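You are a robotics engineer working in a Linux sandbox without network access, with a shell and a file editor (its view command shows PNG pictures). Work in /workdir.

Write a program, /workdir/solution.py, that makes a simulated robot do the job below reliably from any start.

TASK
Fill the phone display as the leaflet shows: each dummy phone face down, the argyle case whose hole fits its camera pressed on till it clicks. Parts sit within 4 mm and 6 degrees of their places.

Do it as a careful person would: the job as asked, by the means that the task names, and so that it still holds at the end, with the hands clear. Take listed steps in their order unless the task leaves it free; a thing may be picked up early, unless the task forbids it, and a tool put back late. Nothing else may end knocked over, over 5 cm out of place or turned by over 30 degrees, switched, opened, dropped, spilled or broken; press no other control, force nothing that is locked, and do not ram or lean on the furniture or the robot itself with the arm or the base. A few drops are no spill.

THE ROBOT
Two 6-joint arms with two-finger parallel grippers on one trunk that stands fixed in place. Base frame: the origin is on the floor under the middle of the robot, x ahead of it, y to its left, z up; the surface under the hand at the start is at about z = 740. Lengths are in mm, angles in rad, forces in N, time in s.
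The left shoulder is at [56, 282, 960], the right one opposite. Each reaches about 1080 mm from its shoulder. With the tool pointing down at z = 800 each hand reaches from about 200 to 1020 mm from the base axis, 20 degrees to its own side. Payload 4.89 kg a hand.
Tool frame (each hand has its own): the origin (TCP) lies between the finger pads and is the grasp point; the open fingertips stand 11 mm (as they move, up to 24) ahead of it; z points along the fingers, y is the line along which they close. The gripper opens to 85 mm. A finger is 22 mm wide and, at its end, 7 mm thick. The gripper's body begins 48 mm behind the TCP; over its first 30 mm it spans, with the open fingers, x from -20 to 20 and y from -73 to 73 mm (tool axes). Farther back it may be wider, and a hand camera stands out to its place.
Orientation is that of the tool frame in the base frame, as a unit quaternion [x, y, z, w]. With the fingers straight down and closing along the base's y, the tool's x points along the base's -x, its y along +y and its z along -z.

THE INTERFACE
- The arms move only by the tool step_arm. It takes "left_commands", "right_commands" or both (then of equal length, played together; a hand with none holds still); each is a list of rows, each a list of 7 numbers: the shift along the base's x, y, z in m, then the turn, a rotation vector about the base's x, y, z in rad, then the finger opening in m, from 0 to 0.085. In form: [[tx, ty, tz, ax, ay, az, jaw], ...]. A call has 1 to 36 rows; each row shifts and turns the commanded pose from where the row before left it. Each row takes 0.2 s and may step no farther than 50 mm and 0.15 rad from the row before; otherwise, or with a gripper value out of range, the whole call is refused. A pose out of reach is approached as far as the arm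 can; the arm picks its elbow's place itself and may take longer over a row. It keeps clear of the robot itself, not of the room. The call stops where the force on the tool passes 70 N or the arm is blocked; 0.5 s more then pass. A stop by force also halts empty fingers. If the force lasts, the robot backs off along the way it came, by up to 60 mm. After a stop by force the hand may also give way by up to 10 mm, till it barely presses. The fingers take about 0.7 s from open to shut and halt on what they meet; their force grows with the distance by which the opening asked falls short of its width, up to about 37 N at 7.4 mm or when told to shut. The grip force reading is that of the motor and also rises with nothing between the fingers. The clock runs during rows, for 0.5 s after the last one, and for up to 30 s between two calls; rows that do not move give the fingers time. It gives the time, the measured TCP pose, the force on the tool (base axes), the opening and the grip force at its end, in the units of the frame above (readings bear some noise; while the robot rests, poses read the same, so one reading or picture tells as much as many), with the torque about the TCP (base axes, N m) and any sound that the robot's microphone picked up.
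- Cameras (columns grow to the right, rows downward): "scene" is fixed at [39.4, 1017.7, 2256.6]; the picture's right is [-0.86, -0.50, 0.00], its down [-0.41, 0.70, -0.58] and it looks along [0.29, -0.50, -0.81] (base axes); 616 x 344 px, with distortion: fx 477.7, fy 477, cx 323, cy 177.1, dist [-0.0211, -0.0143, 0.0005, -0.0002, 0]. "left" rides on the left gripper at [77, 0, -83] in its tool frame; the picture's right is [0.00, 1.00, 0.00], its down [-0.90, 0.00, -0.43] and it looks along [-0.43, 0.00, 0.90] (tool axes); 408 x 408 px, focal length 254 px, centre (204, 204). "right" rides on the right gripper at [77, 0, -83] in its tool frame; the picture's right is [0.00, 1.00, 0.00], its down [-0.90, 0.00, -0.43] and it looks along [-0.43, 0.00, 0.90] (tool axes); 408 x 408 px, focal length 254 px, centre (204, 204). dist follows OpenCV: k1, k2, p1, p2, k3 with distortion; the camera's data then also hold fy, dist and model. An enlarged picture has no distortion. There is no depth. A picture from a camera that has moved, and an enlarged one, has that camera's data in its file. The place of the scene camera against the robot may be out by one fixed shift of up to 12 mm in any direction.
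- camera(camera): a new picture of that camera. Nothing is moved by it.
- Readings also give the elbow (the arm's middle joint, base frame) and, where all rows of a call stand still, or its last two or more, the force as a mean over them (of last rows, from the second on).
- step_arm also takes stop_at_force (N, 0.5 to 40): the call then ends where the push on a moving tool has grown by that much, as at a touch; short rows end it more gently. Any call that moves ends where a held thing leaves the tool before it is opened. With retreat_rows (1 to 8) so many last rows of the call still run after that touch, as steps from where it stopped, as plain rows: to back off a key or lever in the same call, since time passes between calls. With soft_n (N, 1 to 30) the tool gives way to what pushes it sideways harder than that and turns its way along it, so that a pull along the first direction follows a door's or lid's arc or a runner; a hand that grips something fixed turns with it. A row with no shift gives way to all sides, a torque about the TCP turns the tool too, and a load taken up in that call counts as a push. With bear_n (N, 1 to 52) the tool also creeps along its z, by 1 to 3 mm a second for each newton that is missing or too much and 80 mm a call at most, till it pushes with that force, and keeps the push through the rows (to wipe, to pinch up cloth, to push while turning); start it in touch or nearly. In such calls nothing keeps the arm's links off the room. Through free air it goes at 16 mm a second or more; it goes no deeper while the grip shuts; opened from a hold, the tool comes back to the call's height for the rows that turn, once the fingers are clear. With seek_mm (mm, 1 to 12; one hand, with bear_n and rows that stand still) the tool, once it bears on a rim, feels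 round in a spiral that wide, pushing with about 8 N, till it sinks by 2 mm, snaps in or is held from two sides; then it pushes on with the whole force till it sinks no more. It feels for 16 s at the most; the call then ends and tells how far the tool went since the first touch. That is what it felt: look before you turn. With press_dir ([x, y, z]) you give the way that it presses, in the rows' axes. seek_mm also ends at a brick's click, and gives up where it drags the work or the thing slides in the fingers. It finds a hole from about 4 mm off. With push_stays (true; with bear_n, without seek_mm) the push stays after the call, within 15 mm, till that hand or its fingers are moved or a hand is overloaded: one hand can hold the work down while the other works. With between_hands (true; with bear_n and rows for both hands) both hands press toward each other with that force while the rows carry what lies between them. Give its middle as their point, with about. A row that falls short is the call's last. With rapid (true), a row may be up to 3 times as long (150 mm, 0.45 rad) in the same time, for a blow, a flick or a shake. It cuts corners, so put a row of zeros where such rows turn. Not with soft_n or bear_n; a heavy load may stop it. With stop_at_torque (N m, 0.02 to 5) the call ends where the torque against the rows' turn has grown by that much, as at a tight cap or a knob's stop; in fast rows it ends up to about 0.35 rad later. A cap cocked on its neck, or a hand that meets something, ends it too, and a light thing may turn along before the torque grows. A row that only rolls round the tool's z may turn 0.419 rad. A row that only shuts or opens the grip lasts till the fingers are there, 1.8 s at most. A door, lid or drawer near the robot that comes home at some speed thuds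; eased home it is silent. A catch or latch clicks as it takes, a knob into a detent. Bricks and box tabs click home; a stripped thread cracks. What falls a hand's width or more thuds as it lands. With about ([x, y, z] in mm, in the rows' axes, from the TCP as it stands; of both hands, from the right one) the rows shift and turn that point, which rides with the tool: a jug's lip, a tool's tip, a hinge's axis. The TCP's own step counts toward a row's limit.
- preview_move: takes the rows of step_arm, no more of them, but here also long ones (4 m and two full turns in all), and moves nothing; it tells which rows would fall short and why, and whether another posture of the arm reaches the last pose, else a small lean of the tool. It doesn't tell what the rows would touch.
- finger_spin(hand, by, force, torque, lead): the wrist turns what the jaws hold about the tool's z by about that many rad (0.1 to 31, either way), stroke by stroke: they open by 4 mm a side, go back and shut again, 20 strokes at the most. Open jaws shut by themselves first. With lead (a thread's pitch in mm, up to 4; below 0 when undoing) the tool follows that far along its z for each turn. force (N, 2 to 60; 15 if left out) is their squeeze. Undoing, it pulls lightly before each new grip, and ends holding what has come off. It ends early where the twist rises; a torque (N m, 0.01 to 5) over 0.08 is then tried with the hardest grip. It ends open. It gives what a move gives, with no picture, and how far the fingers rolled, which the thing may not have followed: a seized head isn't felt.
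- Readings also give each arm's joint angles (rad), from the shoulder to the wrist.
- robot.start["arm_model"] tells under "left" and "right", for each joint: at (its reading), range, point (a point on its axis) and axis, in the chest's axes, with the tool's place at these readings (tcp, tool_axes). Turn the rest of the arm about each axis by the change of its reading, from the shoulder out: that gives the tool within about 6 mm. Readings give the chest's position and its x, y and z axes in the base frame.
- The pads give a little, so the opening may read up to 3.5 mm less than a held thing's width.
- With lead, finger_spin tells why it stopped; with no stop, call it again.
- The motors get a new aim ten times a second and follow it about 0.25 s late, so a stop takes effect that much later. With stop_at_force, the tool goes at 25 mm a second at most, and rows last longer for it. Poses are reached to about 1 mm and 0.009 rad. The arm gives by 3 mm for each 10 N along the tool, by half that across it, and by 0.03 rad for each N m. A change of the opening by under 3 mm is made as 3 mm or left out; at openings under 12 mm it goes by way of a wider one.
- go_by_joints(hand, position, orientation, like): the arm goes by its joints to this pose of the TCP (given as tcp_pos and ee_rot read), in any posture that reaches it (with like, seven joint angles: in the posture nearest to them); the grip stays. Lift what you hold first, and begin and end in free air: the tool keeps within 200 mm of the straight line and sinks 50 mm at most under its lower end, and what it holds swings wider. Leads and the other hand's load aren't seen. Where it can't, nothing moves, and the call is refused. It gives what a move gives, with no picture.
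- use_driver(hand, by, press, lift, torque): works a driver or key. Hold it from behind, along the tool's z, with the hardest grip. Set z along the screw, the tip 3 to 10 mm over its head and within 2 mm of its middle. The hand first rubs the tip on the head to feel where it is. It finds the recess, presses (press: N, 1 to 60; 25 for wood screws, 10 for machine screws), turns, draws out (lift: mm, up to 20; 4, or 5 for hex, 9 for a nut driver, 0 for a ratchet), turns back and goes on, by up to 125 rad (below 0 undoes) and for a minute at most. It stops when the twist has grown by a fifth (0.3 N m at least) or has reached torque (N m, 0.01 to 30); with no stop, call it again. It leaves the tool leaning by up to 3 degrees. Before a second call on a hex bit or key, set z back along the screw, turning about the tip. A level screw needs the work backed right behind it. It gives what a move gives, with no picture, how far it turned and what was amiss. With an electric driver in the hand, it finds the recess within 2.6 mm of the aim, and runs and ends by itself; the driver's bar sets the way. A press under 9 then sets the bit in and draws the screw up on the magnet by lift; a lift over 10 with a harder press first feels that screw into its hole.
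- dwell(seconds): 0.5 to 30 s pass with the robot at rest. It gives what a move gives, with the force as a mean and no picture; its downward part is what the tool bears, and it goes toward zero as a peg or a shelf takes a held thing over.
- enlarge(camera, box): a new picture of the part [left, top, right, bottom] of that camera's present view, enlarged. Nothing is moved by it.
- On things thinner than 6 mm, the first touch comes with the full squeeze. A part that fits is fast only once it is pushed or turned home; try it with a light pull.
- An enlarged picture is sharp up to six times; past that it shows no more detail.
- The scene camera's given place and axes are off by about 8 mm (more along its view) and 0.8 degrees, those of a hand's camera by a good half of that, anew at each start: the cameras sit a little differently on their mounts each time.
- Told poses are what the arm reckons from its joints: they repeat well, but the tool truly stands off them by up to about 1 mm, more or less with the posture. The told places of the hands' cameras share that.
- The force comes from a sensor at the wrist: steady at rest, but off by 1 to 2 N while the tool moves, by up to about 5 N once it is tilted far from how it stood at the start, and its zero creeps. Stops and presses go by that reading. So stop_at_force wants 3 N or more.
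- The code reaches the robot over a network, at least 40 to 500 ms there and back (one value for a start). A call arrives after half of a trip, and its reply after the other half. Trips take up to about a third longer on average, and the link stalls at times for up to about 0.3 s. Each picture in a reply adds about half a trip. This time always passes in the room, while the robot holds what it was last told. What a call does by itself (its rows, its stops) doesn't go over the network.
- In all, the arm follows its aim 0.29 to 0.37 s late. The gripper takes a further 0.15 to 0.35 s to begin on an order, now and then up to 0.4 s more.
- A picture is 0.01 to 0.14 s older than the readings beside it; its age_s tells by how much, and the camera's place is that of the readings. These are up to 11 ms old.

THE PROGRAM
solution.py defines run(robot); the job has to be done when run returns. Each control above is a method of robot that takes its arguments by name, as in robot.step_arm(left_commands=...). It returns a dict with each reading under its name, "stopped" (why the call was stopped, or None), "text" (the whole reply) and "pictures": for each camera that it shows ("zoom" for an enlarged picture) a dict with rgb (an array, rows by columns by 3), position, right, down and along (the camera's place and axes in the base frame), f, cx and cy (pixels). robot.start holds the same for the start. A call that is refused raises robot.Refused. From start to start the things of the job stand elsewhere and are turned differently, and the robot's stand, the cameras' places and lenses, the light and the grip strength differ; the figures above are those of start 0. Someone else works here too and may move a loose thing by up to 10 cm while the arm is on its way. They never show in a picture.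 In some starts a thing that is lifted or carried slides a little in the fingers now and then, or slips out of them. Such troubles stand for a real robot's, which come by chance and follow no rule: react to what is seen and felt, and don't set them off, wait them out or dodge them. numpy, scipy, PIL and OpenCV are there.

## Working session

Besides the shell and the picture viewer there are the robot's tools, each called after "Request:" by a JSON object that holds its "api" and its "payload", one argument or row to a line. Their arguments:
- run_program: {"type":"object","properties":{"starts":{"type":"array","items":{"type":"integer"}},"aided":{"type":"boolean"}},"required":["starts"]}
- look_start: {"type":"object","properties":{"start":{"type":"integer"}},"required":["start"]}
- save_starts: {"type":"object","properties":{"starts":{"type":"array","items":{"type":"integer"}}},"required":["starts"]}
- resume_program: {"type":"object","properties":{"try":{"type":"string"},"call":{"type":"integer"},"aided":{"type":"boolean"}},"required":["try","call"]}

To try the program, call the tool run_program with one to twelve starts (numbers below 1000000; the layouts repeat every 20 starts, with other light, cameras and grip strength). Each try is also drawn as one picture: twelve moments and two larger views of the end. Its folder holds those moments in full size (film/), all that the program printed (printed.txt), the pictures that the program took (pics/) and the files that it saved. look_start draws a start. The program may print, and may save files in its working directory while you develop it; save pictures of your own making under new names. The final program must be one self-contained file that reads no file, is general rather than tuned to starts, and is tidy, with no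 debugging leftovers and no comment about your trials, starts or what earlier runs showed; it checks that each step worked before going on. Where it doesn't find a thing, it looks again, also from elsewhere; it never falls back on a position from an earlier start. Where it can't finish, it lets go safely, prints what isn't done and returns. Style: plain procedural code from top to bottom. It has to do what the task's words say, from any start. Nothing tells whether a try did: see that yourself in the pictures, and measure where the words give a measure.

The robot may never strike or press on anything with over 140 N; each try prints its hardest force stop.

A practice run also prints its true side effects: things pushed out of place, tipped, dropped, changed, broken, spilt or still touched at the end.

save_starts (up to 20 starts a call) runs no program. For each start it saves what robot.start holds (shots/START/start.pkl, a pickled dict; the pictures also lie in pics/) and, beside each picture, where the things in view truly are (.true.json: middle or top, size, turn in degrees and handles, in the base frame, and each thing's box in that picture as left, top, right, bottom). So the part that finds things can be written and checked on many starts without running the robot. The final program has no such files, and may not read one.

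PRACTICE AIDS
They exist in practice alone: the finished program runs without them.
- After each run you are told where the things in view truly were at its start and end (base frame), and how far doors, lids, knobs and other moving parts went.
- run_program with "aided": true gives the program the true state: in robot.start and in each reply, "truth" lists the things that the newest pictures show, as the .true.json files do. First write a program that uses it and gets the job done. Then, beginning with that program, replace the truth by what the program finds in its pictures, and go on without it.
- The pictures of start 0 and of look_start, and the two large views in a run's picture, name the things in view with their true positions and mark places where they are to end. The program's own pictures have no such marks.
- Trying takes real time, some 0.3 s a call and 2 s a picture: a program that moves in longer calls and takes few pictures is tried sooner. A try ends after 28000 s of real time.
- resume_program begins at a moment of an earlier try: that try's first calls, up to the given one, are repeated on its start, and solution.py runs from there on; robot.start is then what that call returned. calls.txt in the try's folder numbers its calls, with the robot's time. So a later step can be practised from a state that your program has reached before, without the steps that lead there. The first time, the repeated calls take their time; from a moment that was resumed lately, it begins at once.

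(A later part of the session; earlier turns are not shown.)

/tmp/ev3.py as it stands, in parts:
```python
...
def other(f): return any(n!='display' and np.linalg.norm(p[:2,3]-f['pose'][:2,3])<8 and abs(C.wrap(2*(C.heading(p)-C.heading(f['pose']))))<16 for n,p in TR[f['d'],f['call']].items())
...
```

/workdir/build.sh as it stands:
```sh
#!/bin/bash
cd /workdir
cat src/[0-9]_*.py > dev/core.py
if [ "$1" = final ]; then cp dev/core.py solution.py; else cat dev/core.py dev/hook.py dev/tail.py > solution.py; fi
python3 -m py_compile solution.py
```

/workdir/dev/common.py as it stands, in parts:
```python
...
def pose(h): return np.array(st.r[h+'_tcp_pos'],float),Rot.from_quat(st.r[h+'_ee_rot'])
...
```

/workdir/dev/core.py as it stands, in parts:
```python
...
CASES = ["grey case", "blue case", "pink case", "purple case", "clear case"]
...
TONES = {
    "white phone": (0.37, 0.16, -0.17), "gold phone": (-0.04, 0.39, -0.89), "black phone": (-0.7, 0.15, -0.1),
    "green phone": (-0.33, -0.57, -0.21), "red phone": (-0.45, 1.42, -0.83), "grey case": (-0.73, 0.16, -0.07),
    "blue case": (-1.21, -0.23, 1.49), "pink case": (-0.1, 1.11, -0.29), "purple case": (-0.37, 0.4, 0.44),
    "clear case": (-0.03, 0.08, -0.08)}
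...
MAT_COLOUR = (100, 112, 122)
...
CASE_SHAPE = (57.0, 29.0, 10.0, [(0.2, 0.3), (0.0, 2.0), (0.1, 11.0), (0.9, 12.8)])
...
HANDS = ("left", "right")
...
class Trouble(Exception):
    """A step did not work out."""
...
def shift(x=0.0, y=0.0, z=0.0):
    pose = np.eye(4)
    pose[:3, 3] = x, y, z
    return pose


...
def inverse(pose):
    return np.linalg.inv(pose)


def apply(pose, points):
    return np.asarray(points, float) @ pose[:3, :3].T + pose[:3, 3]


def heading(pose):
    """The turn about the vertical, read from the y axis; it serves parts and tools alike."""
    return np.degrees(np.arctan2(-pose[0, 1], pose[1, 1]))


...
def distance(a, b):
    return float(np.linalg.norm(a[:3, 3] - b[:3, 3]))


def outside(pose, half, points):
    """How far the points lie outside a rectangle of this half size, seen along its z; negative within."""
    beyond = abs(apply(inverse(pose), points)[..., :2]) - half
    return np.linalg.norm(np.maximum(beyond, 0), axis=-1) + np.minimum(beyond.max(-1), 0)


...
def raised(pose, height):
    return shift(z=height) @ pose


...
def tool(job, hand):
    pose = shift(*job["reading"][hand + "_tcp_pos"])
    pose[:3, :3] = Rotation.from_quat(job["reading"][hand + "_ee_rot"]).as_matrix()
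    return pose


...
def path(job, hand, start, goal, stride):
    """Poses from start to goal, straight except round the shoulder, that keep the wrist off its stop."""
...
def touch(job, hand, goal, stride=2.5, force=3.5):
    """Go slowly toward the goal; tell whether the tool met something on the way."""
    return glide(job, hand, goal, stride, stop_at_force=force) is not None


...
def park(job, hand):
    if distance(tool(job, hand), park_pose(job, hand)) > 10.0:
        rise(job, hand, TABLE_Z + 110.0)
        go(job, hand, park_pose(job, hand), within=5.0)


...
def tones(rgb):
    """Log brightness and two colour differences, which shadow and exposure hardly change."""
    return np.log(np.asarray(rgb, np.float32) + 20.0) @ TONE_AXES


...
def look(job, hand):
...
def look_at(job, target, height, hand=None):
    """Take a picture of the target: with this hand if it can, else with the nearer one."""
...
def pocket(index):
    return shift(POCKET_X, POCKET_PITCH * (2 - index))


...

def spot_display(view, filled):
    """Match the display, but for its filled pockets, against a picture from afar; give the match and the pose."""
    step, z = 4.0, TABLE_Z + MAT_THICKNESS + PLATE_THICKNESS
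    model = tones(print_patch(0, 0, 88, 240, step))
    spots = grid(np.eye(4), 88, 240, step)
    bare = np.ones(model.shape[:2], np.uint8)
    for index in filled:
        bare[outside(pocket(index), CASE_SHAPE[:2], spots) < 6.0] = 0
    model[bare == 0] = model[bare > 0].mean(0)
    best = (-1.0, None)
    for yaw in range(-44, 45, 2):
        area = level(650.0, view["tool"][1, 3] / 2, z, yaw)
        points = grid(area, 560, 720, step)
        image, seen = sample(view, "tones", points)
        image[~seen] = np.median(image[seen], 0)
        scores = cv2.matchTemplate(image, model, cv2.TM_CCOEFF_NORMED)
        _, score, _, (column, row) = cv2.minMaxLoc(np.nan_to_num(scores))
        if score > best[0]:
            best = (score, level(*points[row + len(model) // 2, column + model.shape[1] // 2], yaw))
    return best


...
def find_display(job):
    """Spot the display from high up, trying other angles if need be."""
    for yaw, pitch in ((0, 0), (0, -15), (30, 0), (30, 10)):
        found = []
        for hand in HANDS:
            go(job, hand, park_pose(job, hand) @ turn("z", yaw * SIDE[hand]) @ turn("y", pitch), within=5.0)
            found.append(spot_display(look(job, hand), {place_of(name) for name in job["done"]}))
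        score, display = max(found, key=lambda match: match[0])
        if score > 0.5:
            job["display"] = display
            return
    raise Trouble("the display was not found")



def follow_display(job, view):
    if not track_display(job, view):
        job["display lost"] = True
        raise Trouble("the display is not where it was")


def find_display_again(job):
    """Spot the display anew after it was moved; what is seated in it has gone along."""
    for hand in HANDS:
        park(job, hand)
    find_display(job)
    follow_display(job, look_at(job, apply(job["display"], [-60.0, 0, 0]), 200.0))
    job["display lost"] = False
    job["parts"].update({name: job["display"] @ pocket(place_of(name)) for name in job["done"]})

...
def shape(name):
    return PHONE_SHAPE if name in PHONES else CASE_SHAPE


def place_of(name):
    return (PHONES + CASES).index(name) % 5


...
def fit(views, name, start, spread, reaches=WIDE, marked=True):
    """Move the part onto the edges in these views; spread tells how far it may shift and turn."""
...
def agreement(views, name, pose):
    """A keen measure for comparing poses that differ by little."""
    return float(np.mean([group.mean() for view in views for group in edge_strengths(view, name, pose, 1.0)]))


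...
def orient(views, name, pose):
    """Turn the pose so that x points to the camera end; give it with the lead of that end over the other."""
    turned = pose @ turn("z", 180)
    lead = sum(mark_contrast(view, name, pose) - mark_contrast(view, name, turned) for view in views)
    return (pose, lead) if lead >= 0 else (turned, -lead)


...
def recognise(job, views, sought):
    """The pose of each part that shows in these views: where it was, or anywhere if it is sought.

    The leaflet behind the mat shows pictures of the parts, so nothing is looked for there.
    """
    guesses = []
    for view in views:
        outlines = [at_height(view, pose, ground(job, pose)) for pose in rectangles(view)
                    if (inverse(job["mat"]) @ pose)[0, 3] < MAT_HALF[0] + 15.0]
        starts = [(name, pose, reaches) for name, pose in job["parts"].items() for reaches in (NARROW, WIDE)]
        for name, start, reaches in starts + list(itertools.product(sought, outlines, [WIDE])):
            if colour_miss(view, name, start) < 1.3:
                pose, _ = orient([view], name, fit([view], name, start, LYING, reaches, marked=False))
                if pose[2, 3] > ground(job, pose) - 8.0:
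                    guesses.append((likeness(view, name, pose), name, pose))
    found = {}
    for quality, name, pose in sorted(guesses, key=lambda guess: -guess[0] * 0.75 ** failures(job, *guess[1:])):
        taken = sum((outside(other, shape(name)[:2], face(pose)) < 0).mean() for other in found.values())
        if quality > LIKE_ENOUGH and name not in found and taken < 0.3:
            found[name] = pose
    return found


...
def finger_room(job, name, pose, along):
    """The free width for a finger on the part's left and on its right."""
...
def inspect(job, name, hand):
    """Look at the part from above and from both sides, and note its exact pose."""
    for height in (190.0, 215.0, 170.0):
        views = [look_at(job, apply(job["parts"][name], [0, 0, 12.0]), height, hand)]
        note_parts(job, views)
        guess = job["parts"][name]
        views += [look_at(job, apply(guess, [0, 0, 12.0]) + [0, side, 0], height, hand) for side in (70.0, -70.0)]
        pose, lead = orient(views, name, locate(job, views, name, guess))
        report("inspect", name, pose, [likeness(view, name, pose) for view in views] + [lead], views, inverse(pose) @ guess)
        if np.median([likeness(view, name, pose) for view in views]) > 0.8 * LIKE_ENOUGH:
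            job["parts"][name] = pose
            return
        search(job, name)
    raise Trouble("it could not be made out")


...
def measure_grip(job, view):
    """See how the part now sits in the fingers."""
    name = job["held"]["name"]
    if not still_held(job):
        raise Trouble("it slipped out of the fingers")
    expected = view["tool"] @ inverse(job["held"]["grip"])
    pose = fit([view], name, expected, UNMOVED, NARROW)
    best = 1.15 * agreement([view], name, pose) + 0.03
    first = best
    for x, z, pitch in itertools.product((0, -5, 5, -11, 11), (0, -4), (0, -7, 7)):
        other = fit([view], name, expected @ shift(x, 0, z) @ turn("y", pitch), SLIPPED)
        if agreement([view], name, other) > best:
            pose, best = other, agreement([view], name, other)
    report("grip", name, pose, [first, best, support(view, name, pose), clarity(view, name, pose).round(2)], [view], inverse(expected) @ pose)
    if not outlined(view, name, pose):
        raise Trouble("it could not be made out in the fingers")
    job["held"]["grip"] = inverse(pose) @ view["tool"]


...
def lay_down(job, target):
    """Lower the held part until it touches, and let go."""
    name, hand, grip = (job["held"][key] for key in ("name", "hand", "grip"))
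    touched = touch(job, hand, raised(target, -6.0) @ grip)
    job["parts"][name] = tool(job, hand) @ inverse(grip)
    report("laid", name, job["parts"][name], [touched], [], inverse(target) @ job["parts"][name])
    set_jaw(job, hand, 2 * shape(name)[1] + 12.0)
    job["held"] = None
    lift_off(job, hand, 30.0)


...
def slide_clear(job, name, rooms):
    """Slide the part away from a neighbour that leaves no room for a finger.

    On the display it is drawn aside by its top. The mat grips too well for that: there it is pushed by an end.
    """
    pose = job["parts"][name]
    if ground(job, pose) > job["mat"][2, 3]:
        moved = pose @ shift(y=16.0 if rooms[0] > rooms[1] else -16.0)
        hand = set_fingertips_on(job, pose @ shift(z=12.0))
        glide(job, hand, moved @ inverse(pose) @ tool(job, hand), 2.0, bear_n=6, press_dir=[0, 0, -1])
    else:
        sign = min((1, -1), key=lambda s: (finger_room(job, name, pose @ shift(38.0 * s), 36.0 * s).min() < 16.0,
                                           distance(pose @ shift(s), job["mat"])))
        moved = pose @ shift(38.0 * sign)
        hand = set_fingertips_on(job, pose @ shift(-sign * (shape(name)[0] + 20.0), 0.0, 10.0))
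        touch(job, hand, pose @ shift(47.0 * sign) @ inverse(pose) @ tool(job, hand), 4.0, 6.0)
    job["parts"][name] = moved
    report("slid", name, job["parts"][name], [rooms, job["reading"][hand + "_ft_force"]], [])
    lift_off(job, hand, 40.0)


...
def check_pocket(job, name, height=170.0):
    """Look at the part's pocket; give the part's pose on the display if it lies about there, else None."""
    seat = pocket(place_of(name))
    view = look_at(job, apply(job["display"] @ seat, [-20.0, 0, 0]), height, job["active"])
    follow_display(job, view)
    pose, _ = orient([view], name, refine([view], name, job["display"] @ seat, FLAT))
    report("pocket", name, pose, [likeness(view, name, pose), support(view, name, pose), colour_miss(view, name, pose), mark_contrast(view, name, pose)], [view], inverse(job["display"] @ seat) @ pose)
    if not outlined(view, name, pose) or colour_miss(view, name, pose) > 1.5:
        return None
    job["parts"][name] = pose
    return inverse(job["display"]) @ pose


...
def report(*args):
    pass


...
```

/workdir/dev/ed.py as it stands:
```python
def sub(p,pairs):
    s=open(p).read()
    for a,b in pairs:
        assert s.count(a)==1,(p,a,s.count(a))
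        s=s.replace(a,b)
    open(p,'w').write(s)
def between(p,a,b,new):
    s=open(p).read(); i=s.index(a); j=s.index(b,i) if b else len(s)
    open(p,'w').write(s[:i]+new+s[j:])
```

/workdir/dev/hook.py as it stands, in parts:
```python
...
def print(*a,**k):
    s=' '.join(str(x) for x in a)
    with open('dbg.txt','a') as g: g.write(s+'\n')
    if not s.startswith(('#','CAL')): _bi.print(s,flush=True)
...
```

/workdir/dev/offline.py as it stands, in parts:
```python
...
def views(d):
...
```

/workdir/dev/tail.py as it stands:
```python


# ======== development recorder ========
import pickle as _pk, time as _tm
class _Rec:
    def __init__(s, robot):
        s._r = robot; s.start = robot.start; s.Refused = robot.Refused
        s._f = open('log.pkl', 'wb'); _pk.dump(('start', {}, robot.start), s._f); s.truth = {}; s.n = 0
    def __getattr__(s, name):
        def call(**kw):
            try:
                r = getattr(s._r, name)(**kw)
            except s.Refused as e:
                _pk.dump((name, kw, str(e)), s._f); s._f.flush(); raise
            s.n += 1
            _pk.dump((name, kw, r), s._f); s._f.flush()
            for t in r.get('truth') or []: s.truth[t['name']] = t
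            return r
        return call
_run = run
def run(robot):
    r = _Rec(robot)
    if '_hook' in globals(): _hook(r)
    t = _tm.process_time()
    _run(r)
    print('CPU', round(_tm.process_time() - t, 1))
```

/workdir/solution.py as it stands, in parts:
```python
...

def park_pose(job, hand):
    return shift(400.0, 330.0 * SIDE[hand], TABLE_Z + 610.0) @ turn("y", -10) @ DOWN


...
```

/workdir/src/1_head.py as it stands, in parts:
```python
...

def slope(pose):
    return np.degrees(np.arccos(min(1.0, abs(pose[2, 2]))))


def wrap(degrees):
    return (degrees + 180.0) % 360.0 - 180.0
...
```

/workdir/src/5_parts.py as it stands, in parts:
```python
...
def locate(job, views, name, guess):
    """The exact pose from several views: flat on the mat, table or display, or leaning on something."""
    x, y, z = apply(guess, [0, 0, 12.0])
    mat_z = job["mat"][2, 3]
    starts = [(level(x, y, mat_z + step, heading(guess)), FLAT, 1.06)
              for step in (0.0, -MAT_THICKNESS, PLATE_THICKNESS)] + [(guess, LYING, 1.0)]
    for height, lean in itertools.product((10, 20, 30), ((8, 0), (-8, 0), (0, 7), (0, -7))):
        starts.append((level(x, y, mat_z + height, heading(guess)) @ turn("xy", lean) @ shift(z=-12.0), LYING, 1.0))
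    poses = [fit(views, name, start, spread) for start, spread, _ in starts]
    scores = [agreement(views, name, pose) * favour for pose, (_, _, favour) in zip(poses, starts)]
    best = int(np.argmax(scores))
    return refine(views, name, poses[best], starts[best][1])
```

View /tmp/m.png

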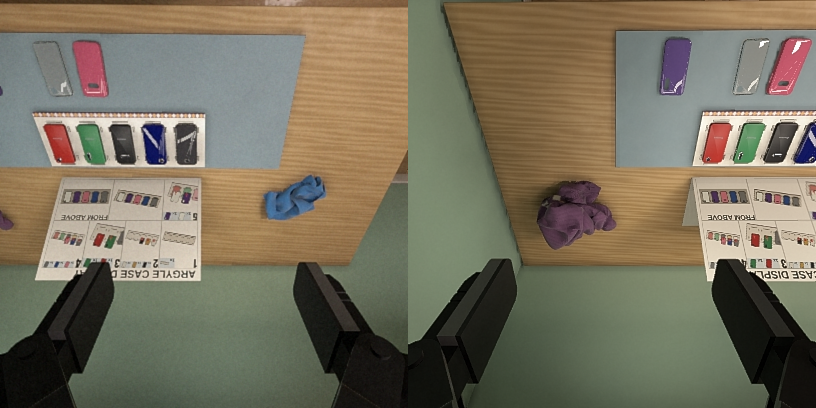

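```bash
cd /workdir; python3 - <<'E'
import sys; sys.path.insert(0,'dev')
from ed import sub,between
sub('src/4_display.py',[
('''def spot_display(view, filled):
    """Match the display, but for its filled pockets, against a picture from afar; give the match and the pose."""''',
'''def spot_display(view, seated_parts):
    """Match the display, with what is seated in it, against a picture from afar; give the match and the pose."""'''),
('''    bare = np.ones(model.shape[:2], np.uint8)
    for index in filled:
        bare[outside(pocket(index), CASE_SHAPE[:2], spots) < 6.0] = 0
    model[bare == 0] = model[bare > 0].mean(0)
''','''    for name in sorted(seated_parts, key=list(TONES).index):
        model[outside(pocket(place_of(name)), shape(name)[:2], spots) < 0] = tones(MAT_COLOUR) + TONES[name]
'''),
('spot_display(look(job, hand), {place_of(name) for name in job["done"]})','spot_display(look(job, hand), job["done"])'),
('''    raise Trouble("the display was not found")



''','''    raise Trouble("the display was not found")


'''),
('''    """Spot the display anew after it was moved; what is seated in it has gone along."""
    for hand in HANDS:
        park(job, hand)
    find_display(job)
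    follow_display(job, look_at(job, apply(job["display"], [-60.0, 0, 0]), 200.0))
    job["display lost"] = False
    job["parts"].update({name: job["display"] @ pocket(place_of(name)) for name in job["done"]})''',
'''    """Spot the display anew in case it was moved; what is seated in it has gone along."""
    for hand in HANDS:
        park(job, hand)
    try:
        find_display(job)
    except Trouble as trouble:
        print(f"From afar {trouble}.")
    follow_display(job, look_at(job, apply(job["display"], [-60.0, 0, 0]), 200.0))
    job["display lost"] = False
    job["parts"].update({name: job["display"] @ pocket(place_of(name)) for name in job["done"]})
'''),
])
sub('src/7_handling.py',[
('''        sign = min((1, -1), key=lambda s: (finger_room(job, name, pose @ shift(38.0 * s), 36.0 * s).min() < 16.0,
                                           distance(pose @ shift(s), job["mat"])))
        moved = pose @ shift(38.0 * sign)
''','''        pushes = [(finger_room(job, name, pose @ shift(sign * far), sign * 36.0).min() < 16.0, far,
                   distance(pose @ shift(sign), job["mat"]), sign) for far in (12, 24, 38) for sign in (1, -1)]
        _, far, _, sign = min(pushes)
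        moved = pose @ shift(sign * far)
'''),
('pose @ shift(47.0 * sign) @ inverse(pose) @ tool(job, hand), 4.0, 6.0)','moved @ shift(sign * 9.0) @ inverse(pose) @ tool(job, hand), 3.0, 14.0)'),
])
E
./build.sh; python3 - <<'E'
import sys; sys.path.insert(0,'dev')
import offline as O, core as C, numpy as np, itertools,cv2
job,V,T=O.views('runs/024_start28')
S=[v for v in V if 536<=v['call']<=565][:6]
for v in S:
    s,p=C.spot_display(v,set(C.PHONES+C.CASES[:2])); print(v['call'],v['hand'],round(s,2),p[:3,3].round(0),round(C.heading(p),1))
E
(cat dev/core.py; echo "FAULTS=['flush mat','wood','lost','deaf']"; cat dev/inject.py dev/hook.py dev/tail.py) > solution.py; python3 -m py_compile solution.py
```

```text
542 left 0.85 [578. 113. 757.] -0.0
544 right 0.73 [578. 115. 757.] -0.0
546 left 0.84 [574. 113. 757.] -0.0
548 right 0.58 [580. 118. 757.] -2.0
550 left 0.85 [574. 113. 757.] -0.0
552 right 0.83 [578. 119. 757.] -0.0
```

Request:
{"api": "run_program", "payload": {
  "starts": [28],
  "aided": true
}}

```text
start 28: the program ran to its end; ended at 966 s after 653 calls; force stops 0; side effects: none; picture: runs/025_start28/film.png
truly, at the start (base frame, mm): white dummy phone middle [403.0, 247.0, 755.0], turned -87.0 degrees; gold dummy phone middle [418.0, 594.0, 752.0], turned -151.0 degrees; black dummy phone middle [403.0, 161.0, 755.0], turned -92.0 degrees; green dummy phone middle [403.0, 419.0, 755.0], turned -93.0 degrees; red dummy phone middle [403.0, 333.0, 755.0], turned -89.0 degrees; small grey argyle case middle [403.0, -103.0, 754.0], turned -87.0 degrees; small blue argyle case middle [365.0, -297.0, 754.0], turned -167.0 degrees; small pink argyle case middle [403.0, 69.0, 754.0], turned -92.0 degrees; small purple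 argyle case middle [403.0, -189.0, 754.0], turned -91.0 degrees; small clear argyle case middle [403.0, -17.0, 754.0], turned -88.0 degrees; phone display middle [573.0, 115.0, 755.0], turned -90.0 degrees; phone work mat middle [495.0, 115.0, 744.0], turned -90.0 degrees; leaflet middle [790.0, 115.0, 873.0], turned -90.0 degrees
truly, at the end (base frame, mm): black dummy phone middle [580.0, 114.0, 764.0], turned -90.0 degrees; green dummy phone middle [580.0, 30.0, 764.0], turned -90.0 degrees; red dummy phone middle [580.0, -55.0, 764.0], turned -90.0 degrees; small grey argyle case middle [580.0, 285.0, 764.0], turned -90.0 degrees; small blue argyle case middle [580.0, 200.0, 764.0], turned -90.0 degrees; small pink argyle case middle [580.0, 114.0, 764.0], turned -90.0 degrees; small purple argyle case middle [580.0, 30.0, 764.0], turned -90.0 degrees; small clear argyle case middle [580.0, -55.0, 764.0], turned -90.0 degrees
gold phone: the left arm was stopped: stopped in row 16 (left hand): the held thing left the tool; the commanded pose is now the measured one
INJECT flush mat
black phone: injected
INJECT lost
pink case: the display is not where it was
INJECT deaf
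pink case: it did not click
INJECT wood
clear case: injected
clear case: it does not lie as it did
The display is filled.
CPU 96.2
```

```bash
cd /workdir; grep -v -E "survey|display +display|confirm|grip  " runs/025_start28/dbg.txt | awk '/INJECT/{n=14} n>0{print; n--}' | cut -c1-150
```

```text
INJECT flush mat
#145 laid    black phone  (405.7 275.9 756.1) h0.7 s0.4 rel(0.3 -0.3 6.9 -0.1 0.4 0.0) True
black phone: injected
#156 inspect black phone  (405.6 275.8 747.2) h-0.5 s0.3 err(0.6 0.8 -0.8) dh-0.5 T0 rel(0.2 -0.1 0.6 1.5 -0.5 0.0) 0.67 0.63 0.62 2.31
#160 way     black phone  (580.2 115.3 758.0) h-0.4 s0.0 rel(-0.0 0.0 22.6 0.0 180.0 0.0) 142.00 left [ 6. 26.] True
#166 slid    black phone  (443.6 275.4 747.2) h-0.5 s0.3 [ 6. 26.] [-3.2, 0.7, 2.5]
#175 inspect black phone  (443.3 274.8 747.9) h-1.0 s0.2 err(1.3 0.8 -0.1) dh-1.0 T0 rel(-0.7 -0.3 1.0 0.2 -2.4 0.4) 0.66 0.62 0.64 2.39
#179 way     black phone  (571.4 414.3 749.2) h-0.2 s0.0 rel(36.0 0.0 22.6 0.0 180.0 0.0) 50.25 left [26. 26.] False
#188 laid    black phone  (571.3 414.1 748.0) h-0.2 s0.2 rel(-0.1 -0.2 -1.3 0.2 0.1 -0.0) True
#198 inspect black phone  (570.4 414.5 747.7) h-0.5 s0.2 err(0.4 0.5 -0.3) dh-0.5 T0 rel(0.2 -0.1 0.3 0.1 0.5 0.0) 0.66 0.72 0.64 2.81
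#202 way     black phone  (580.2 115.3 758.0) h-0.4 s0.0 rel(-0.0 0.0 22.6 0.0 180.0 0.0) 0.00 left [26. 26.] True
#216 laid    black phone  (581.4 114.5 757.0) h-0.6 s0.2 rel(0.6 -0.7 -0.9 -0.1 0.1 -0.2) True
#221 pocket  black phone  (581.1 114.1 756.9) h-0.3 s0.0 err(1.1 0.1 -0.1) dh-0.3 T0 rel(0.2 -1.0 -1.0 -0.0 0.0 0.2) 0.70 0.76 0.28 0.97
#229 inspect green phone  (403.7 419.8 747.6) h-3.6 s0.1 err(0.7 0.8 -0.4) dh-0.6 T0 rel(0.1 0.2 1.1 -0.3 0.1 0.0) 0.65 0.66 0.64 3.54
INJECT lost
pink case: the display is not where it was
#393 laid    pink case    (403.7 69.1 748.5) h-2.6 s0.3 rel(-0.5 -0.3 0.7 -0.1 -0.1 -0.1) True
#406 pocket  black phone  (581.4 114.0 756.8) h-0.3 s0.0 err(1.4 -0.0 -0.2) dh-0.3 T0 rel(0.3 -1.0 -1.2 -0.0 0.0 0.3) 0.72 0.79 0.28 0.94
#414 inspect pink case    (403.3 69.3 748.2) h-2.4 s0.2 err(1.3 0.3 0.7) dh-0.4 T0 rel(-0.1 0.0 -0.1 -0.2 0.2 -0.1) 0.77 0.75 0.73 5.29
#418 way     pink case    (581.4 114.3 758.0) h-0.3 s0.0 rel(-0.0 0.0 21.7 0.0 180.0 0.0) 0.00 left [26. 26.] True
#432 laid    pink case    (581.4 114.8 765.7) h-0.2 s0.1 rel(0.1 0.3 7.7 0.1 -0.1 0.1) True
#437 pocket  pink case    (581.5 115.0 758.3) h-0.3 s0.0 err(1.5 0.0 -0.2) dh-0.3 T0 rel(0.2 -0.2 0.4 -0.0 -0.0 0.2) 0.72 0.77 0.28 1.62
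#443 pressed pink case    (581.6 114.7 794.1) h-0.3 s0.5 True
INJECT deaf
pink case: it did not click
#454 inspect pink case    (582.0 114.9 757.6) h-0.3 s0.1 err(2.0 0.9 0.1) dh-0.3 T0 rel(-0.5 0.2 -0.6 0.4 -0.2 -0.1) 0.71 0.00 0.65 2.92
#458 way     pink case    (406.3 399.9 749.2) h-0.2 s0.0 rel(-0.0 0.0 21.7 0.0 180.0 0.0) 30.00 left [26. 26.] False
#467 laid    pink case    (407.3 400.2 748.4) h-0.0 s0.0 rel(1.0 0.3 -0.8 -0.0 0.0 0.2) True
#472 pocket  black phone  (578.2 117.7 758.0) h-1.6 s0.0 err(172.2 -282.3 10.0) dh-1.6 T0 rel(-3.0 2.5 -0.1 0.0 -0.0 -1.1) 0.00 0.09 2.28 0.04
#480 inspect pink case    (406.6 400.5 748.8) h-0.6 s0.2 err(0.6 0.5 0.3) dh-0.6 T0 rel(0.1 0.1 -0.3 0.0 0.0 0.0) 0.77 0.74 0.77 4.68
#484 way     pink case    (581.2 115.3 758.1) h-0.5 s0.0 rel(-0.0 0.0 21.7 0.0 180.0 0.0) 0.00 left [26. 26.] True
#498 laid    pink case    (581.1 114.9 758.3) h-0.4 s0.4 rel(0.1 -0.3 0.4 0.1 -0.4 0.1) True
#503 pocket  pink case    (581.0 115.1 757.3) h-0.5 s0.0 err(1.0 0.1 -0.2) dh-0.5 T0 rel(-0.2 -0.2 -0.3 -0.0 0.0 -0.0) 0.71 0.76 0.27 1.64
#510 pressed pink case    (582.0 114.5 793.7) h-0.6 s0.3 False
#514 pocket  green phone  (581.4 30.1 757.2) h-0.7 s0.1 err(1.4 0.1 0.2) dh-0.7 T0 rel(0.0 -0.1 -0.9 -0.0 0.1 -0.2) 0.71 0.76 0.25 1.54
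#523 inspect purple case  (403.1 -189.4 748.5) h-1.2 s0.3 err(0.1 -0.3 1.0) dh-0.2 T0 rel(-0.1 0.2 -0.2 -0.1 -0.6 0.0) 0.68 0.63 0.64 3.26
#527 way     purple case  (581.4 30.1 758.0) h-0.6 s0.0 rel(-0.0 0.0 21.7 0.0 180.0 0.0) 0.00 right [26. 26.] True
INJECT wood
#577 laid    clear case   (403.5 -384.6 740.4) h20.1 s0.0 rel(0.3 0.4 -0.8 -0.0 0.0 0.3) True
clear case: injected
#583 pocket  red phone    (580.1 -55.5 757.4) h-0.6 s0.1 err(0.1 -0.5 0.4) dh-0.6 T0 rel(-0.2 -0.1 -0.9 -0.0 0.1 -0.3) 0.82 0.85 0.24 3.26
#591 inspect clear case   (404.3 -384.8 739.6) h20.2 s0.1 err(0.3 0.2 0.1) dh0.2 T0 rel(0.1 -1.1 -1.7 -1.9 -0.4 0.2) 0.46 0.48 0.51 1.62
clear case: it does not lie as it did
#600 pocket  red phone    (579.7 -55.6 757.4) h-0.6 s0.0 err(-0.3 -0.6 0.4) dh-0.6 T0 rel(-0.3 0.0 -0.8 0.0 0.0 -0.3) 0.82 0.85 0.21 3.34
#608 inspect clear case   (431.5 -428.3 740.6) h19.2 s0.1 err(-0.5 -0.3 1.1) dh0.2 T0 rel(-0.1 0.1 0.2 1.1 0.3 -0.3) 0.55 0.54 0.42 1.37
#613 way     clear case   (579.8 -55.6 758.2) h-0.5 s0.0 rel(-0.0 0.0 21.7 0.0 180.0 0.0) 0.00 right [26. 26.] True
#627 laid    clear case   (579.6 -55.5 765.7) h-0.6 s0.3 rel(-0.2 0.1 7.2 -0.2 0.3 -0.2) True
#632 pocket  clear case   (580.1 -55.1 759.0) h0.1 s0.0 err(0.1 -0.1 0.5) dh0.1 T0 rel(-0.3 0.2 0.7 0.0 -0.0 0.4) 0.92 0.99 0.07 0.72
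#638 pressed clear case   (580.5 -55.4 793.8) h-0.3 s0.2 True
#643 pocket  grey case    (580.9 285.2 757.5) h-0.3 s0.0 err(0.9 0.2 -0.0) dh-0.3 T0 rel(0.6 0.5 -1.3 -0.0 0.0 -0.1) 0.64 0.74 0.17 0.37
#645 pocket  blue case    (580.8 200.1 757.8) h-0.2 s0.0 err(0.8 0.1 0.3) dh-0.2 T0 rel(0.3 0.7 -0.9 -0.0 -0.0 -0.0) 0.76 0.86 0.45 3.49
```

```bash
cd /workdir; python3 - <<'E'
import sys; sys.path.insert(0,'dev')
from ed import sub
sub('src/5_parts.py',[
('''    """Turn the pose so that x points to the camera end; give it with the lead of that end over the other."""''','''    """Turn the pose so that x points to the camera end."""'''),
('    return (pose, lead) if lead >= 0 else (turned, -lead)\n','    return pose if lead >= 0 else turned\n'),
('pose, _ = orient([view], name, fit(','pose = orient([view], name, fit('),
])
sub('src/7_handling.py',[
('pose, lead = orient(views','pose = orient(views'),(' for view in views] + [lead], views',' for view in views], views'),
('pose, _ = orient([view], name, refine','pose = orient([view], name, refine'),
('    first = best\n',''),('[first, best, support','[best, support'),
('    touched = touch(job, hand, raised(target, -6.0) @ grip)','    touch(job, hand, raised(target, -6.0) @ grip)'),('job["parts"][name], [touched], []','job["parts"][name], [], []'),
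('''        if agreement([view], name, other) > best:
            pose, best = other, agreement([view], name, other)
''','''        score = agreement([view], name, other)
        if score > best:
            pose, best = other, score
'''),
])
open('build.sh','w').write('''#!/bin/bash
cd /workdir
cat src/[0-9]_*.py > dev/core.py
if [ "$1" = final ]; then python3 dev/final.py; else cat dev/core.py dev/hook.py dev/tail.py > solution.py; fi
python3 -m py_compile solution.py
''')
open('dev/final.py','w').write('''import re
s=open('/workdir/dev/core.py').read().replace('def report(*args):\\n    pass\\n\\n\\n','')
s='\\n'.join(l for l in s.split('\\n') if not l.strip().startswith(('report(',"print('CAL'")))
s=re.sub(r'\\n+(# -{20,} )',r'\\n\\n\\n\\1',s).rstrip()+'\\n'
open('/workdir/solution.py','w').write(s)
''')
E
./build.sh final; wc -l solution.py; awk 'length>120{print FNR": "length}' solution.py; grep -n -E "report|open\(|pickle|truth|CAL" solution.py; python3 -m pyflakes solution.py 2>&1 | head -3; python3 - <<'E'
import ast,re,collections
s=open('/workdir/solution.py').read(); t=ast.parse(s)
names=[n.name for n in t.body if isinstance(n,(ast.FunctionDef,ast.ClassDef))]+[x.id for n in t.body if isinstance(n,ast.Assign) for tg in n.targets for x in ast.walk(tg) if isinstance(x,ast.Name)]
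loads=collections.Counter(n.id for n in ast.walk(t) if isinstance(n,ast.Name) and isinstance(n.ctx,ast.Load))
print('unused',[n for n in names if not loads[n]])
for f in t.body:
    if isinstance(f,ast.FunctionDef):
        st={n.id for n in ast.walk(f) if isinstance(n,ast.Name) and isinstance(n.ctx,ast.Store)}|{a.arg for a in f.args.args}
        ld={n.id for n in ast.walk(f) if isinstance(n,ast.Name) and isinstance(n.ctx,ast.Load)}
        if st-ld-{'_'}: print(f.name,st-ld)
        sh=st&set(names)
        if sh: print('shadow',f.name,sh)
print(re.findall(r'\n{4,}',s))
E
sed -n '/^def bring/,/^def check_pocket/p' solution.py
```

```text
1305 solution.py
python3.13: No module named pyflakes
unused ['slope', 'run']
park_pose {'job'}
locate {'z', '_'}
[]
def bring(job, name, seat, aside=False):
    """Take the part to its seat on the display, by way of a spot on the mat if need be."""
    for _ in range(4):
        if name in job["parts"] and failures(job, name, job["parts"][name]) >= 2:
            del job["parts"][name]
        if name not in job["parts"]:
            search(job, name)
        job["tried"].append((name, job["parts"][name]))
        target = job["display"] @ seat
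        inspect(job, name, choose_way(job, name, target, aside)["hand"])
        way = choose_way(job, name, target, aside)
        confirm(job, name, way)
        if way["rooms"].min() < FINGER_ROOM:
            slide_clear(job, name, way["rooms"])
            continue
        grasp(job, name, way)
        measure_grip(job, look(job, way["hand"]))
        job["tried"].clear()
        if way["target"] is target:
            put_in_pocket(job, seat)
            return
        put_on(job, way["target"])
        if aside:
            return
    raise Trouble("no arm got it to the display")


def check_pocket(job, name, height=170.0):
```

```bash
cd /workdir; python3 - <<'E'
import sys,glob; sys.path.insert(0,'dev')
from ed import sub
sub('src/1_head.py',[('''def slope(pose):
    return np.degrees(np.arccos(min(1.0, abs(pose[2, 2]))))


''','')])
open('dev/hook.py','a').write("\ndef slope(pose):\n    return np.degrees(np.arccos(min(1.0, abs(pose[2, 2]))))\n")
for f in glob.glob('src/*.py'):
    s=open(f).read(); open(f,'w').write(s.replace('park_pose(job, hand)','park_pose(hand)'))
sub('src/5_parts.py',[('    x, y, z = apply(guess, [0, 0, 12.0])','    x, y, _ = apply(guess, [0, 0, 12.0])')])
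E
./build.sh final; grep -c park_pose solution.py; grep -n "park_pose(job" solution.py; python3 -c "import solution"; cp solution.py dev/final_v1.py
```

```text
5
```

Request:
{"api": "run_program", "payload": {
  "starts": [1000,2001,3002,4003,5004,6005]
}}

```text
start 1000: the program ran to its end; ended at 656 s after 440 calls; force stops 0; side effects: none; picture: runs/026_start1000/film.png
truly, at the start (base frame, mm): white dummy phone middle [603.0, 247.0, 755.0], turned -87.0 degrees; gold dummy phone middle [614.0, 566.0, 753.0], turned -71.0 degrees; black dummy phone middle [603.0, 161.0, 755.0], turned -92.0 degrees; green dummy phone middle [569.0, 422.0, 755.0], turned -96.0 degrees; red dummy phone middle [603.0, 333.0, 755.0], turned -89.0 degrees; small grey argyle case middle [603.0, -103.0, 754.0], turned -87.0 degrees; small blue argyle case middle [619.0, -372.0, 751.0], turned -6.0 degrees; small pink argyle case middle [603.0, 69.0, 754.0], turned -92.0 degrees; small purple argyle case middle [597.0, -225.0, 754.0], turned 1.0 degrees; small clear argyle case middle [603.0, -17.0, 754.0], turned -88.0 degrees; phone work mat middle [695.0, 115.0, 744.0], turned -90.0 degrees; phone display middle [773.0, 115.0, 755.0], turned -90.0 degrees; purple t-shirt middle [1018.0, -468.0, 784.0], its own corners (two of the hem, then the upper outer ends) [[1112.0, -460.0, 743.0], [1008.0, -487.0, 742.0], [1099.0, -339.0, 752.0], [1087.0, -527.0, 741.0]], the middle of its top edge [908.0, -436.0, 744.0], 12% lying open
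truly, at the end (base frame, mm): black dummy phone middle [780.0, 115.0, 764.0], turned -90.0 degrees; green dummy phone middle [780.0, 30.0, 764.0], turned -90.0 degrees; red dummy phone middle [780.0, -55.0, 764.0], turned -90.0 degrees; small grey argyle case middle [780.0, 285.0, 764.0], turned -90.0 degrees; small blue argyle case middle [780.0, 200.0, 764.0], turned -90.0 degrees; small pink argyle case middle [780.0, 115.0, 764.0], turned -90.0 degrees; small purple argyle case middle [780.0, 30.0, 764.0], turned -90.0 degrees; small clear argyle case middle [780.0, -55.0, 764.0], turned -90.0 degrees
The display is filled.

start 2001: the program ran to its end; ended at 819 s after 469 calls; force stops 0; side effects: none; picture: runs/026_start2001/film.png
truly, at the start (base frame, mm): white dummy phone middle [303.0, 247.0, 755.0], turned -87.0 degrees; gold dummy phone middle [293.0, 580.0, 752.0], turned 121.0 degrees; black dummy phone middle [303.0, 161.0, 755.0], turned -92.0 degrees; green dummy phone middle [303.0, 419.0, 755.0], turned -93.0 degrees; red dummy phone middle [282.0, 346.0, 755.0], turned -89.0 degrees; small grey argyle case middle [303.0, -103.0, 754.0], turned -87.0 degrees; small blue argyle case middle [290.0, -293.0, 754.0], turned -134.0 degrees; small pink argyle case middle [303.0, 69.0, 754.0], turned -92.0 degrees; small purple argyle case middle [303.0, -189.0, 754.0], turned -91.0 degrees; small clear argyle case middle [303.0, -17.0, 754.0], turned -88.0 degrees; leaflet middle [690.0, 115.0, 873.0], turned -90.0 degrees; phone display middle [473.0, 115.0, 755.0], turned -90.0 degrees; phone work mat middle [395.0, 115.0, 744.0], turned -90.0 degrees; blue polishing cloth middle [659.0, 624.0, 758.0], its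 own corners [[599.0, 697.0, 749.0], [637.0, 615.0, 741.0], [646.0, 569.0, 744.0], [712.0, 704.0, 741.0]], 26% lying open
truly, at the end (base frame, mm): gold dummy phone middle [480.0, 200.0, 764.0], turned -90.0 degrees; black dummy phone middle [480.0, 115.0, 764.0], turned -90.0 degrees; green dummy phone middle [480.0, 30.0, 764.0], turned -90.0 degrees; red dummy phone middle [480.0, -55.0, 764.0], turned -90.0 degrees; small grey argyle case middle [480.0, 285.0, 764.0], turned -90.0 degrees; small blue argyle case middle [480.0, 200.0, 764.0], turned -90.0 degrees; small pink argyle case middle [480.0, 115.0, 764.0], turned -90.0 degrees; small purple argyle case middle [480.0, 30.0, 764.0], turned -90.0 degrees; small clear argyle case middle [480.0, -55.0, 764.0], turned -90.0 degrees
gold phone: the left arm was stopped: stopped in row 11 (left hand): the held thing left the tool; the commanded pose is now the measured one
grey case: the right arm was stopped: stopped in row 9 (right hand): the held thing left the tool; the commanded pose is now the measured one
The display is filled.

start 3002: the program ran to its end; ended at 625 s after 436 calls; force stops 0; side effects: none; picture: runs/026_start3002/film.png
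truly, at the start (base frame, mm): white dummy phone middle [353.0, 97.0, 755.0], turned -87.0 degrees; gold dummy phone middle [333.0, 411.0, 754.0], turned -106.0 degrees; black dummy phone middle [353.0, 11.0, 755.0], turned -92.0 degrees; green dummy phone middle [353.0, 269.0, 755.0], turned -93.0 degrees; red dummy phone middle [353.0, 183.0, 755.0], turned -89.0 degrees; small grey argyle case middle [353.0, -253.0, 754.0], turned -87.0 degrees; small blue argyle case middle [386.0, -501.0, 752.0], turned 53.0 degrees; small pink argyle case middle [353.0, -81.0, 754.0], turned -92.0 degrees; small purple argyle case middle [353.0, -339.0, 754.0], turned -91.0 degrees; small clear argyle case middle [353.0, -167.0, 754.0], turned -88.0 degrees; leaflet middle [740.0, -35.0, 873.0], turned -90.0 degrees; phone display middle [523.0, -35.0, 755.0], turned -90.0 degrees; phone work mat middle [445.0, -35.0, 744.0], turned -90.0 degrees; purple t-shirt middle [768.0, -618.0, 784.0], its own corners (two of the hem, then the upper outer ends) [[862.0, -610.0, 743.0], [758.0, -637.0, 742.0], [849.0, -489.0, 752.0], [837.0, -677.0, 741.0]], the middle of its top edge [658.0, -586.0, 744.0], 12% lying open
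truly, at the end (base frame, mm): white dummy phone middle [530.0, 135.0, 764.0], turned -90.0 degrees; gold dummy phone middle [530.0, 51.0, 764.0], turned -90.0 degrees; black dummy phone middle [530.0, -35.0, 764.0], turned -90.0 degrees; green dummy phone middle [530.0, -120.0, 764.0], turned -90.0 degrees; red dummy phone middle [530.0, -205.0, 764.0], turned -91.0 degrees; small grey argyle case middle [530.0, 135.0, 764.0], turned -90.0 degrees; small blue argyle case middle [530.0, 51.0, 764.0], turned -90.0 degrees; small pink argyle case middle [530.0, -35.0, 764.0], turned -90.0 degrees; small purple argyle case middle [530.0, -120.0, 764.0], turned -90.0 degrees; small clear argyle case middle [530.0, -205.0, 764.0], turned -91.0 degrees
The display is filled.

start 4003: the program ran to its end; ended at 759 s after 445 calls; force stops 0; side effects: none; picture: runs/026_start4003/film.png
truly, at the start (base frame, mm): white dummy phone middle [703.0, 247.0, 755.0], turned -87.0 degrees; gold dummy phone middle [748.0, 540.0, 755.0], turned -159.0 degrees; black dummy phone middle [703.0, 161.0, 755.0], turned -92.0 degrees; green dummy phone middle [703.0, 419.0, 755.0], turned -93.0 degrees; red dummy phone middle [703.0, 333.0, 755.0], turned -89.0 degrees; small grey argyle case middle [664.0, -107.0, 754.0], turned -89.0 degrees; small blue argyle case middle [693.0, -370.0, 751.0], turned 39.0 degrees; small pink argyle case middle [703.0, 69.0, 754.0], turned -92.0 degrees; small purple argyle case middle [703.0, -189.0, 754.0], turned -91.0 degrees; small clear argyle case middle [703.0, -17.0, 754.0], turned -88.0 degrees; phone work mat middle [795.0, 115.0, 744.0], turned -90.0 degrees
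truly, at the end (base frame, mm): gold dummy phone middle [881.0, 200.0, 764.0], turned -90.0 degrees; black dummy phone middle [880.0, 115.0, 764.0], turned -90.0 degrees; green dummy phone middle [880.0, 30.0, 764.0], turned -90.0 degrees; red dummy phone middle [880.0, -55.0, 764.0], turned -90.0 degrees; small grey argyle case middle [880.0, 284.0, 764.0], turned -90.0 degrees; small blue argyle case middle [881.0, 200.0, 764.0], turned -90.0 degrees; small pink argyle case middle [880.0, 115.0, 764.0], turned -90.0 degrees; small purple argyle case middle [880.0, 30.0, 764.0], turned -90.0 degrees; small clear argyle case middle [880.0, -55.0, 764.0], turned -90.0 degrees
The display is filled.

start 5004: the program ran to its end; ended at 678 s after 452 calls; force stops 0; side effects: none; picture: runs/026_start5004/film.png
truly, at the start (base frame, mm): white dummy phone middle [603.0, 247.0, 755.0], turned -87.0 degrees; gold dummy phone middle [665.0, 522.0, 755.0], turned 126.0 degrees; black dummy phone middle [603.0, 161.0, 755.0], turned -92.0 degrees; green dummy phone middle [603.0, 419.0, 755.0], turned -93.0 degrees; red dummy phone middle [603.0, 333.0, 755.0], turned -89.0 degrees; small grey argyle case middle [603.0, -103.0, 754.0], turned -87.0 degrees; small blue argyle case middle [596.0, -341.0, 752.0], turned 99.0 degrees; small pink argyle case middle [603.0, 69.0, 754.0], turned -92.0 degrees; small purple argyle case middle [579.0, -219.0, 754.0], turned 149.0 degrees; small clear argyle case middle [603.0, -17.0, 754.0], turned -88.0 degrees; phone work mat middle [695.0, 115.0, 744.0], turned -90.0 degrees; phone display middle [773.0, 115.0, 755.0], turned -90.0 degrees; purple t-shirt middle [1018.0, -467.0, 784.0], its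 own corners (two of the hem, then the upper outer ends) [[1112.0, -459.0, 743.0], [1008.0, -486.0, 742.0], [1099.0, -338.0, 752.0], [1087.0, -527.0, 741.0]], the middle of its top edge [908.0, -435.0, 744.0], 12% lying open
truly, at the end (base frame, mm): black dummy phone middle [780.0, 115.0, 764.0], turned -90.0 degrees; green dummy phone middle [780.0, 30.0, 764.0], turned -90.0 degrees; red dummy phone middle [780.0, -55.0, 764.0], turned -90.0 degrees; small grey argyle case middle [780.0, 285.0, 764.0], turned -90.0 degrees; small blue argyle case middle [780.0, 201.0, 764.0], turned -90.0 degrees; small pink argyle case middle [780.0, 115.0, 764.0], turned -90.0 degrees; small purple argyle case middle [780.0, 30.0, 764.0], turned -90.0 degrees; small clear argyle case middle [780.0, -55.0, 764.0], turned -90.0 degrees
grey case: it does not lie as it did
The display is filled.

start 6005: the program ran to its end; ended at 733 s after 415 calls; force stops 0; side effects: none; picture: runs/026_start6005/film.png
truly, at the start (base frame, mm): white dummy phone middle [303.0, 197.0, 755.0], turned -87.0 degrees; gold dummy phone middle [388.0, 484.0, 755.0], turned -151.0 degrees; black dummy phone middle [303.0, 111.0, 755.0], turned -92.0 degrees; green dummy phone middle [265.0, 371.0, 755.0], turned 98.0 degrees; red dummy phone middle [303.0, 283.0, 755.0], turned -89.0 degrees; small grey argyle case middle [303.0, -153.0, 754.0], turned -87.0 degrees; small blue argyle case middle [331.0, -380.0, 754.0], turned -167.0 degrees; small pink argyle case middle [303.0, 19.0, 754.0], turned -92.0 degrees; small purple argyle case middle [303.0, -239.0, 754.0], turned -91.0 degrees; small clear argyle case middle [248.0, -61.0, 754.0], turned -98.0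 degrees; leaflet middle [690.0, 65.0, 873.0], turned -90.0 degrees; phone display middle [473.0, 65.0, 755.0], turned -90.0 degrees; purple t-shirt middle [718.0, -518.0, 784.0], its own corners (two of the hem, then the upper outer ends) [[812.0, -510.0, 743.0], [708.0, -537.0, 742.0], [799.0, -389.0, 752.0], [787.0, -577.0, 741.0]], the middle of its top edge [608.0, -486.0, 744.0], 12% lying open; phone work mat middle [395.0, 65.0, 744.0], turned -90.0 degrees; blue polishing cloth middle [659.0, 574.0, 758.0], its own corners [[599.0, 647.0, 749.0], [637.0, 565.0, 741.0], [646.0, 519.0, 744.0], [712.0, 654.0, 741.0]], 26% lying open
truly, at the end (base frame, mm): black dummy phone middle [480.0, 65.0, 764.0], turned -90.0 degrees; green dummy phone middle [480.0, -20.0, 764.0], turned -90.0 degrees; red dummy phone middle [480.0, -105.0, 764.0], turned -90.0 degrees; small grey argyle case middle [480.0, 235.0, 764.0], turned -90.0 degrees; small blue argyle case middle [480.0, 150.0, 764.0], turned -90.0 degrees; small pink argyle case middle [480.0, 65.0, 764.0], turned -90.0 degrees; small purple argyle case middle [480.0, -20.0, 764.0], turned -90.0 degrees; small clear argyle case middle [480.0, -105.0, 764.0], turned -90.0 degrees
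The display is filled.
```

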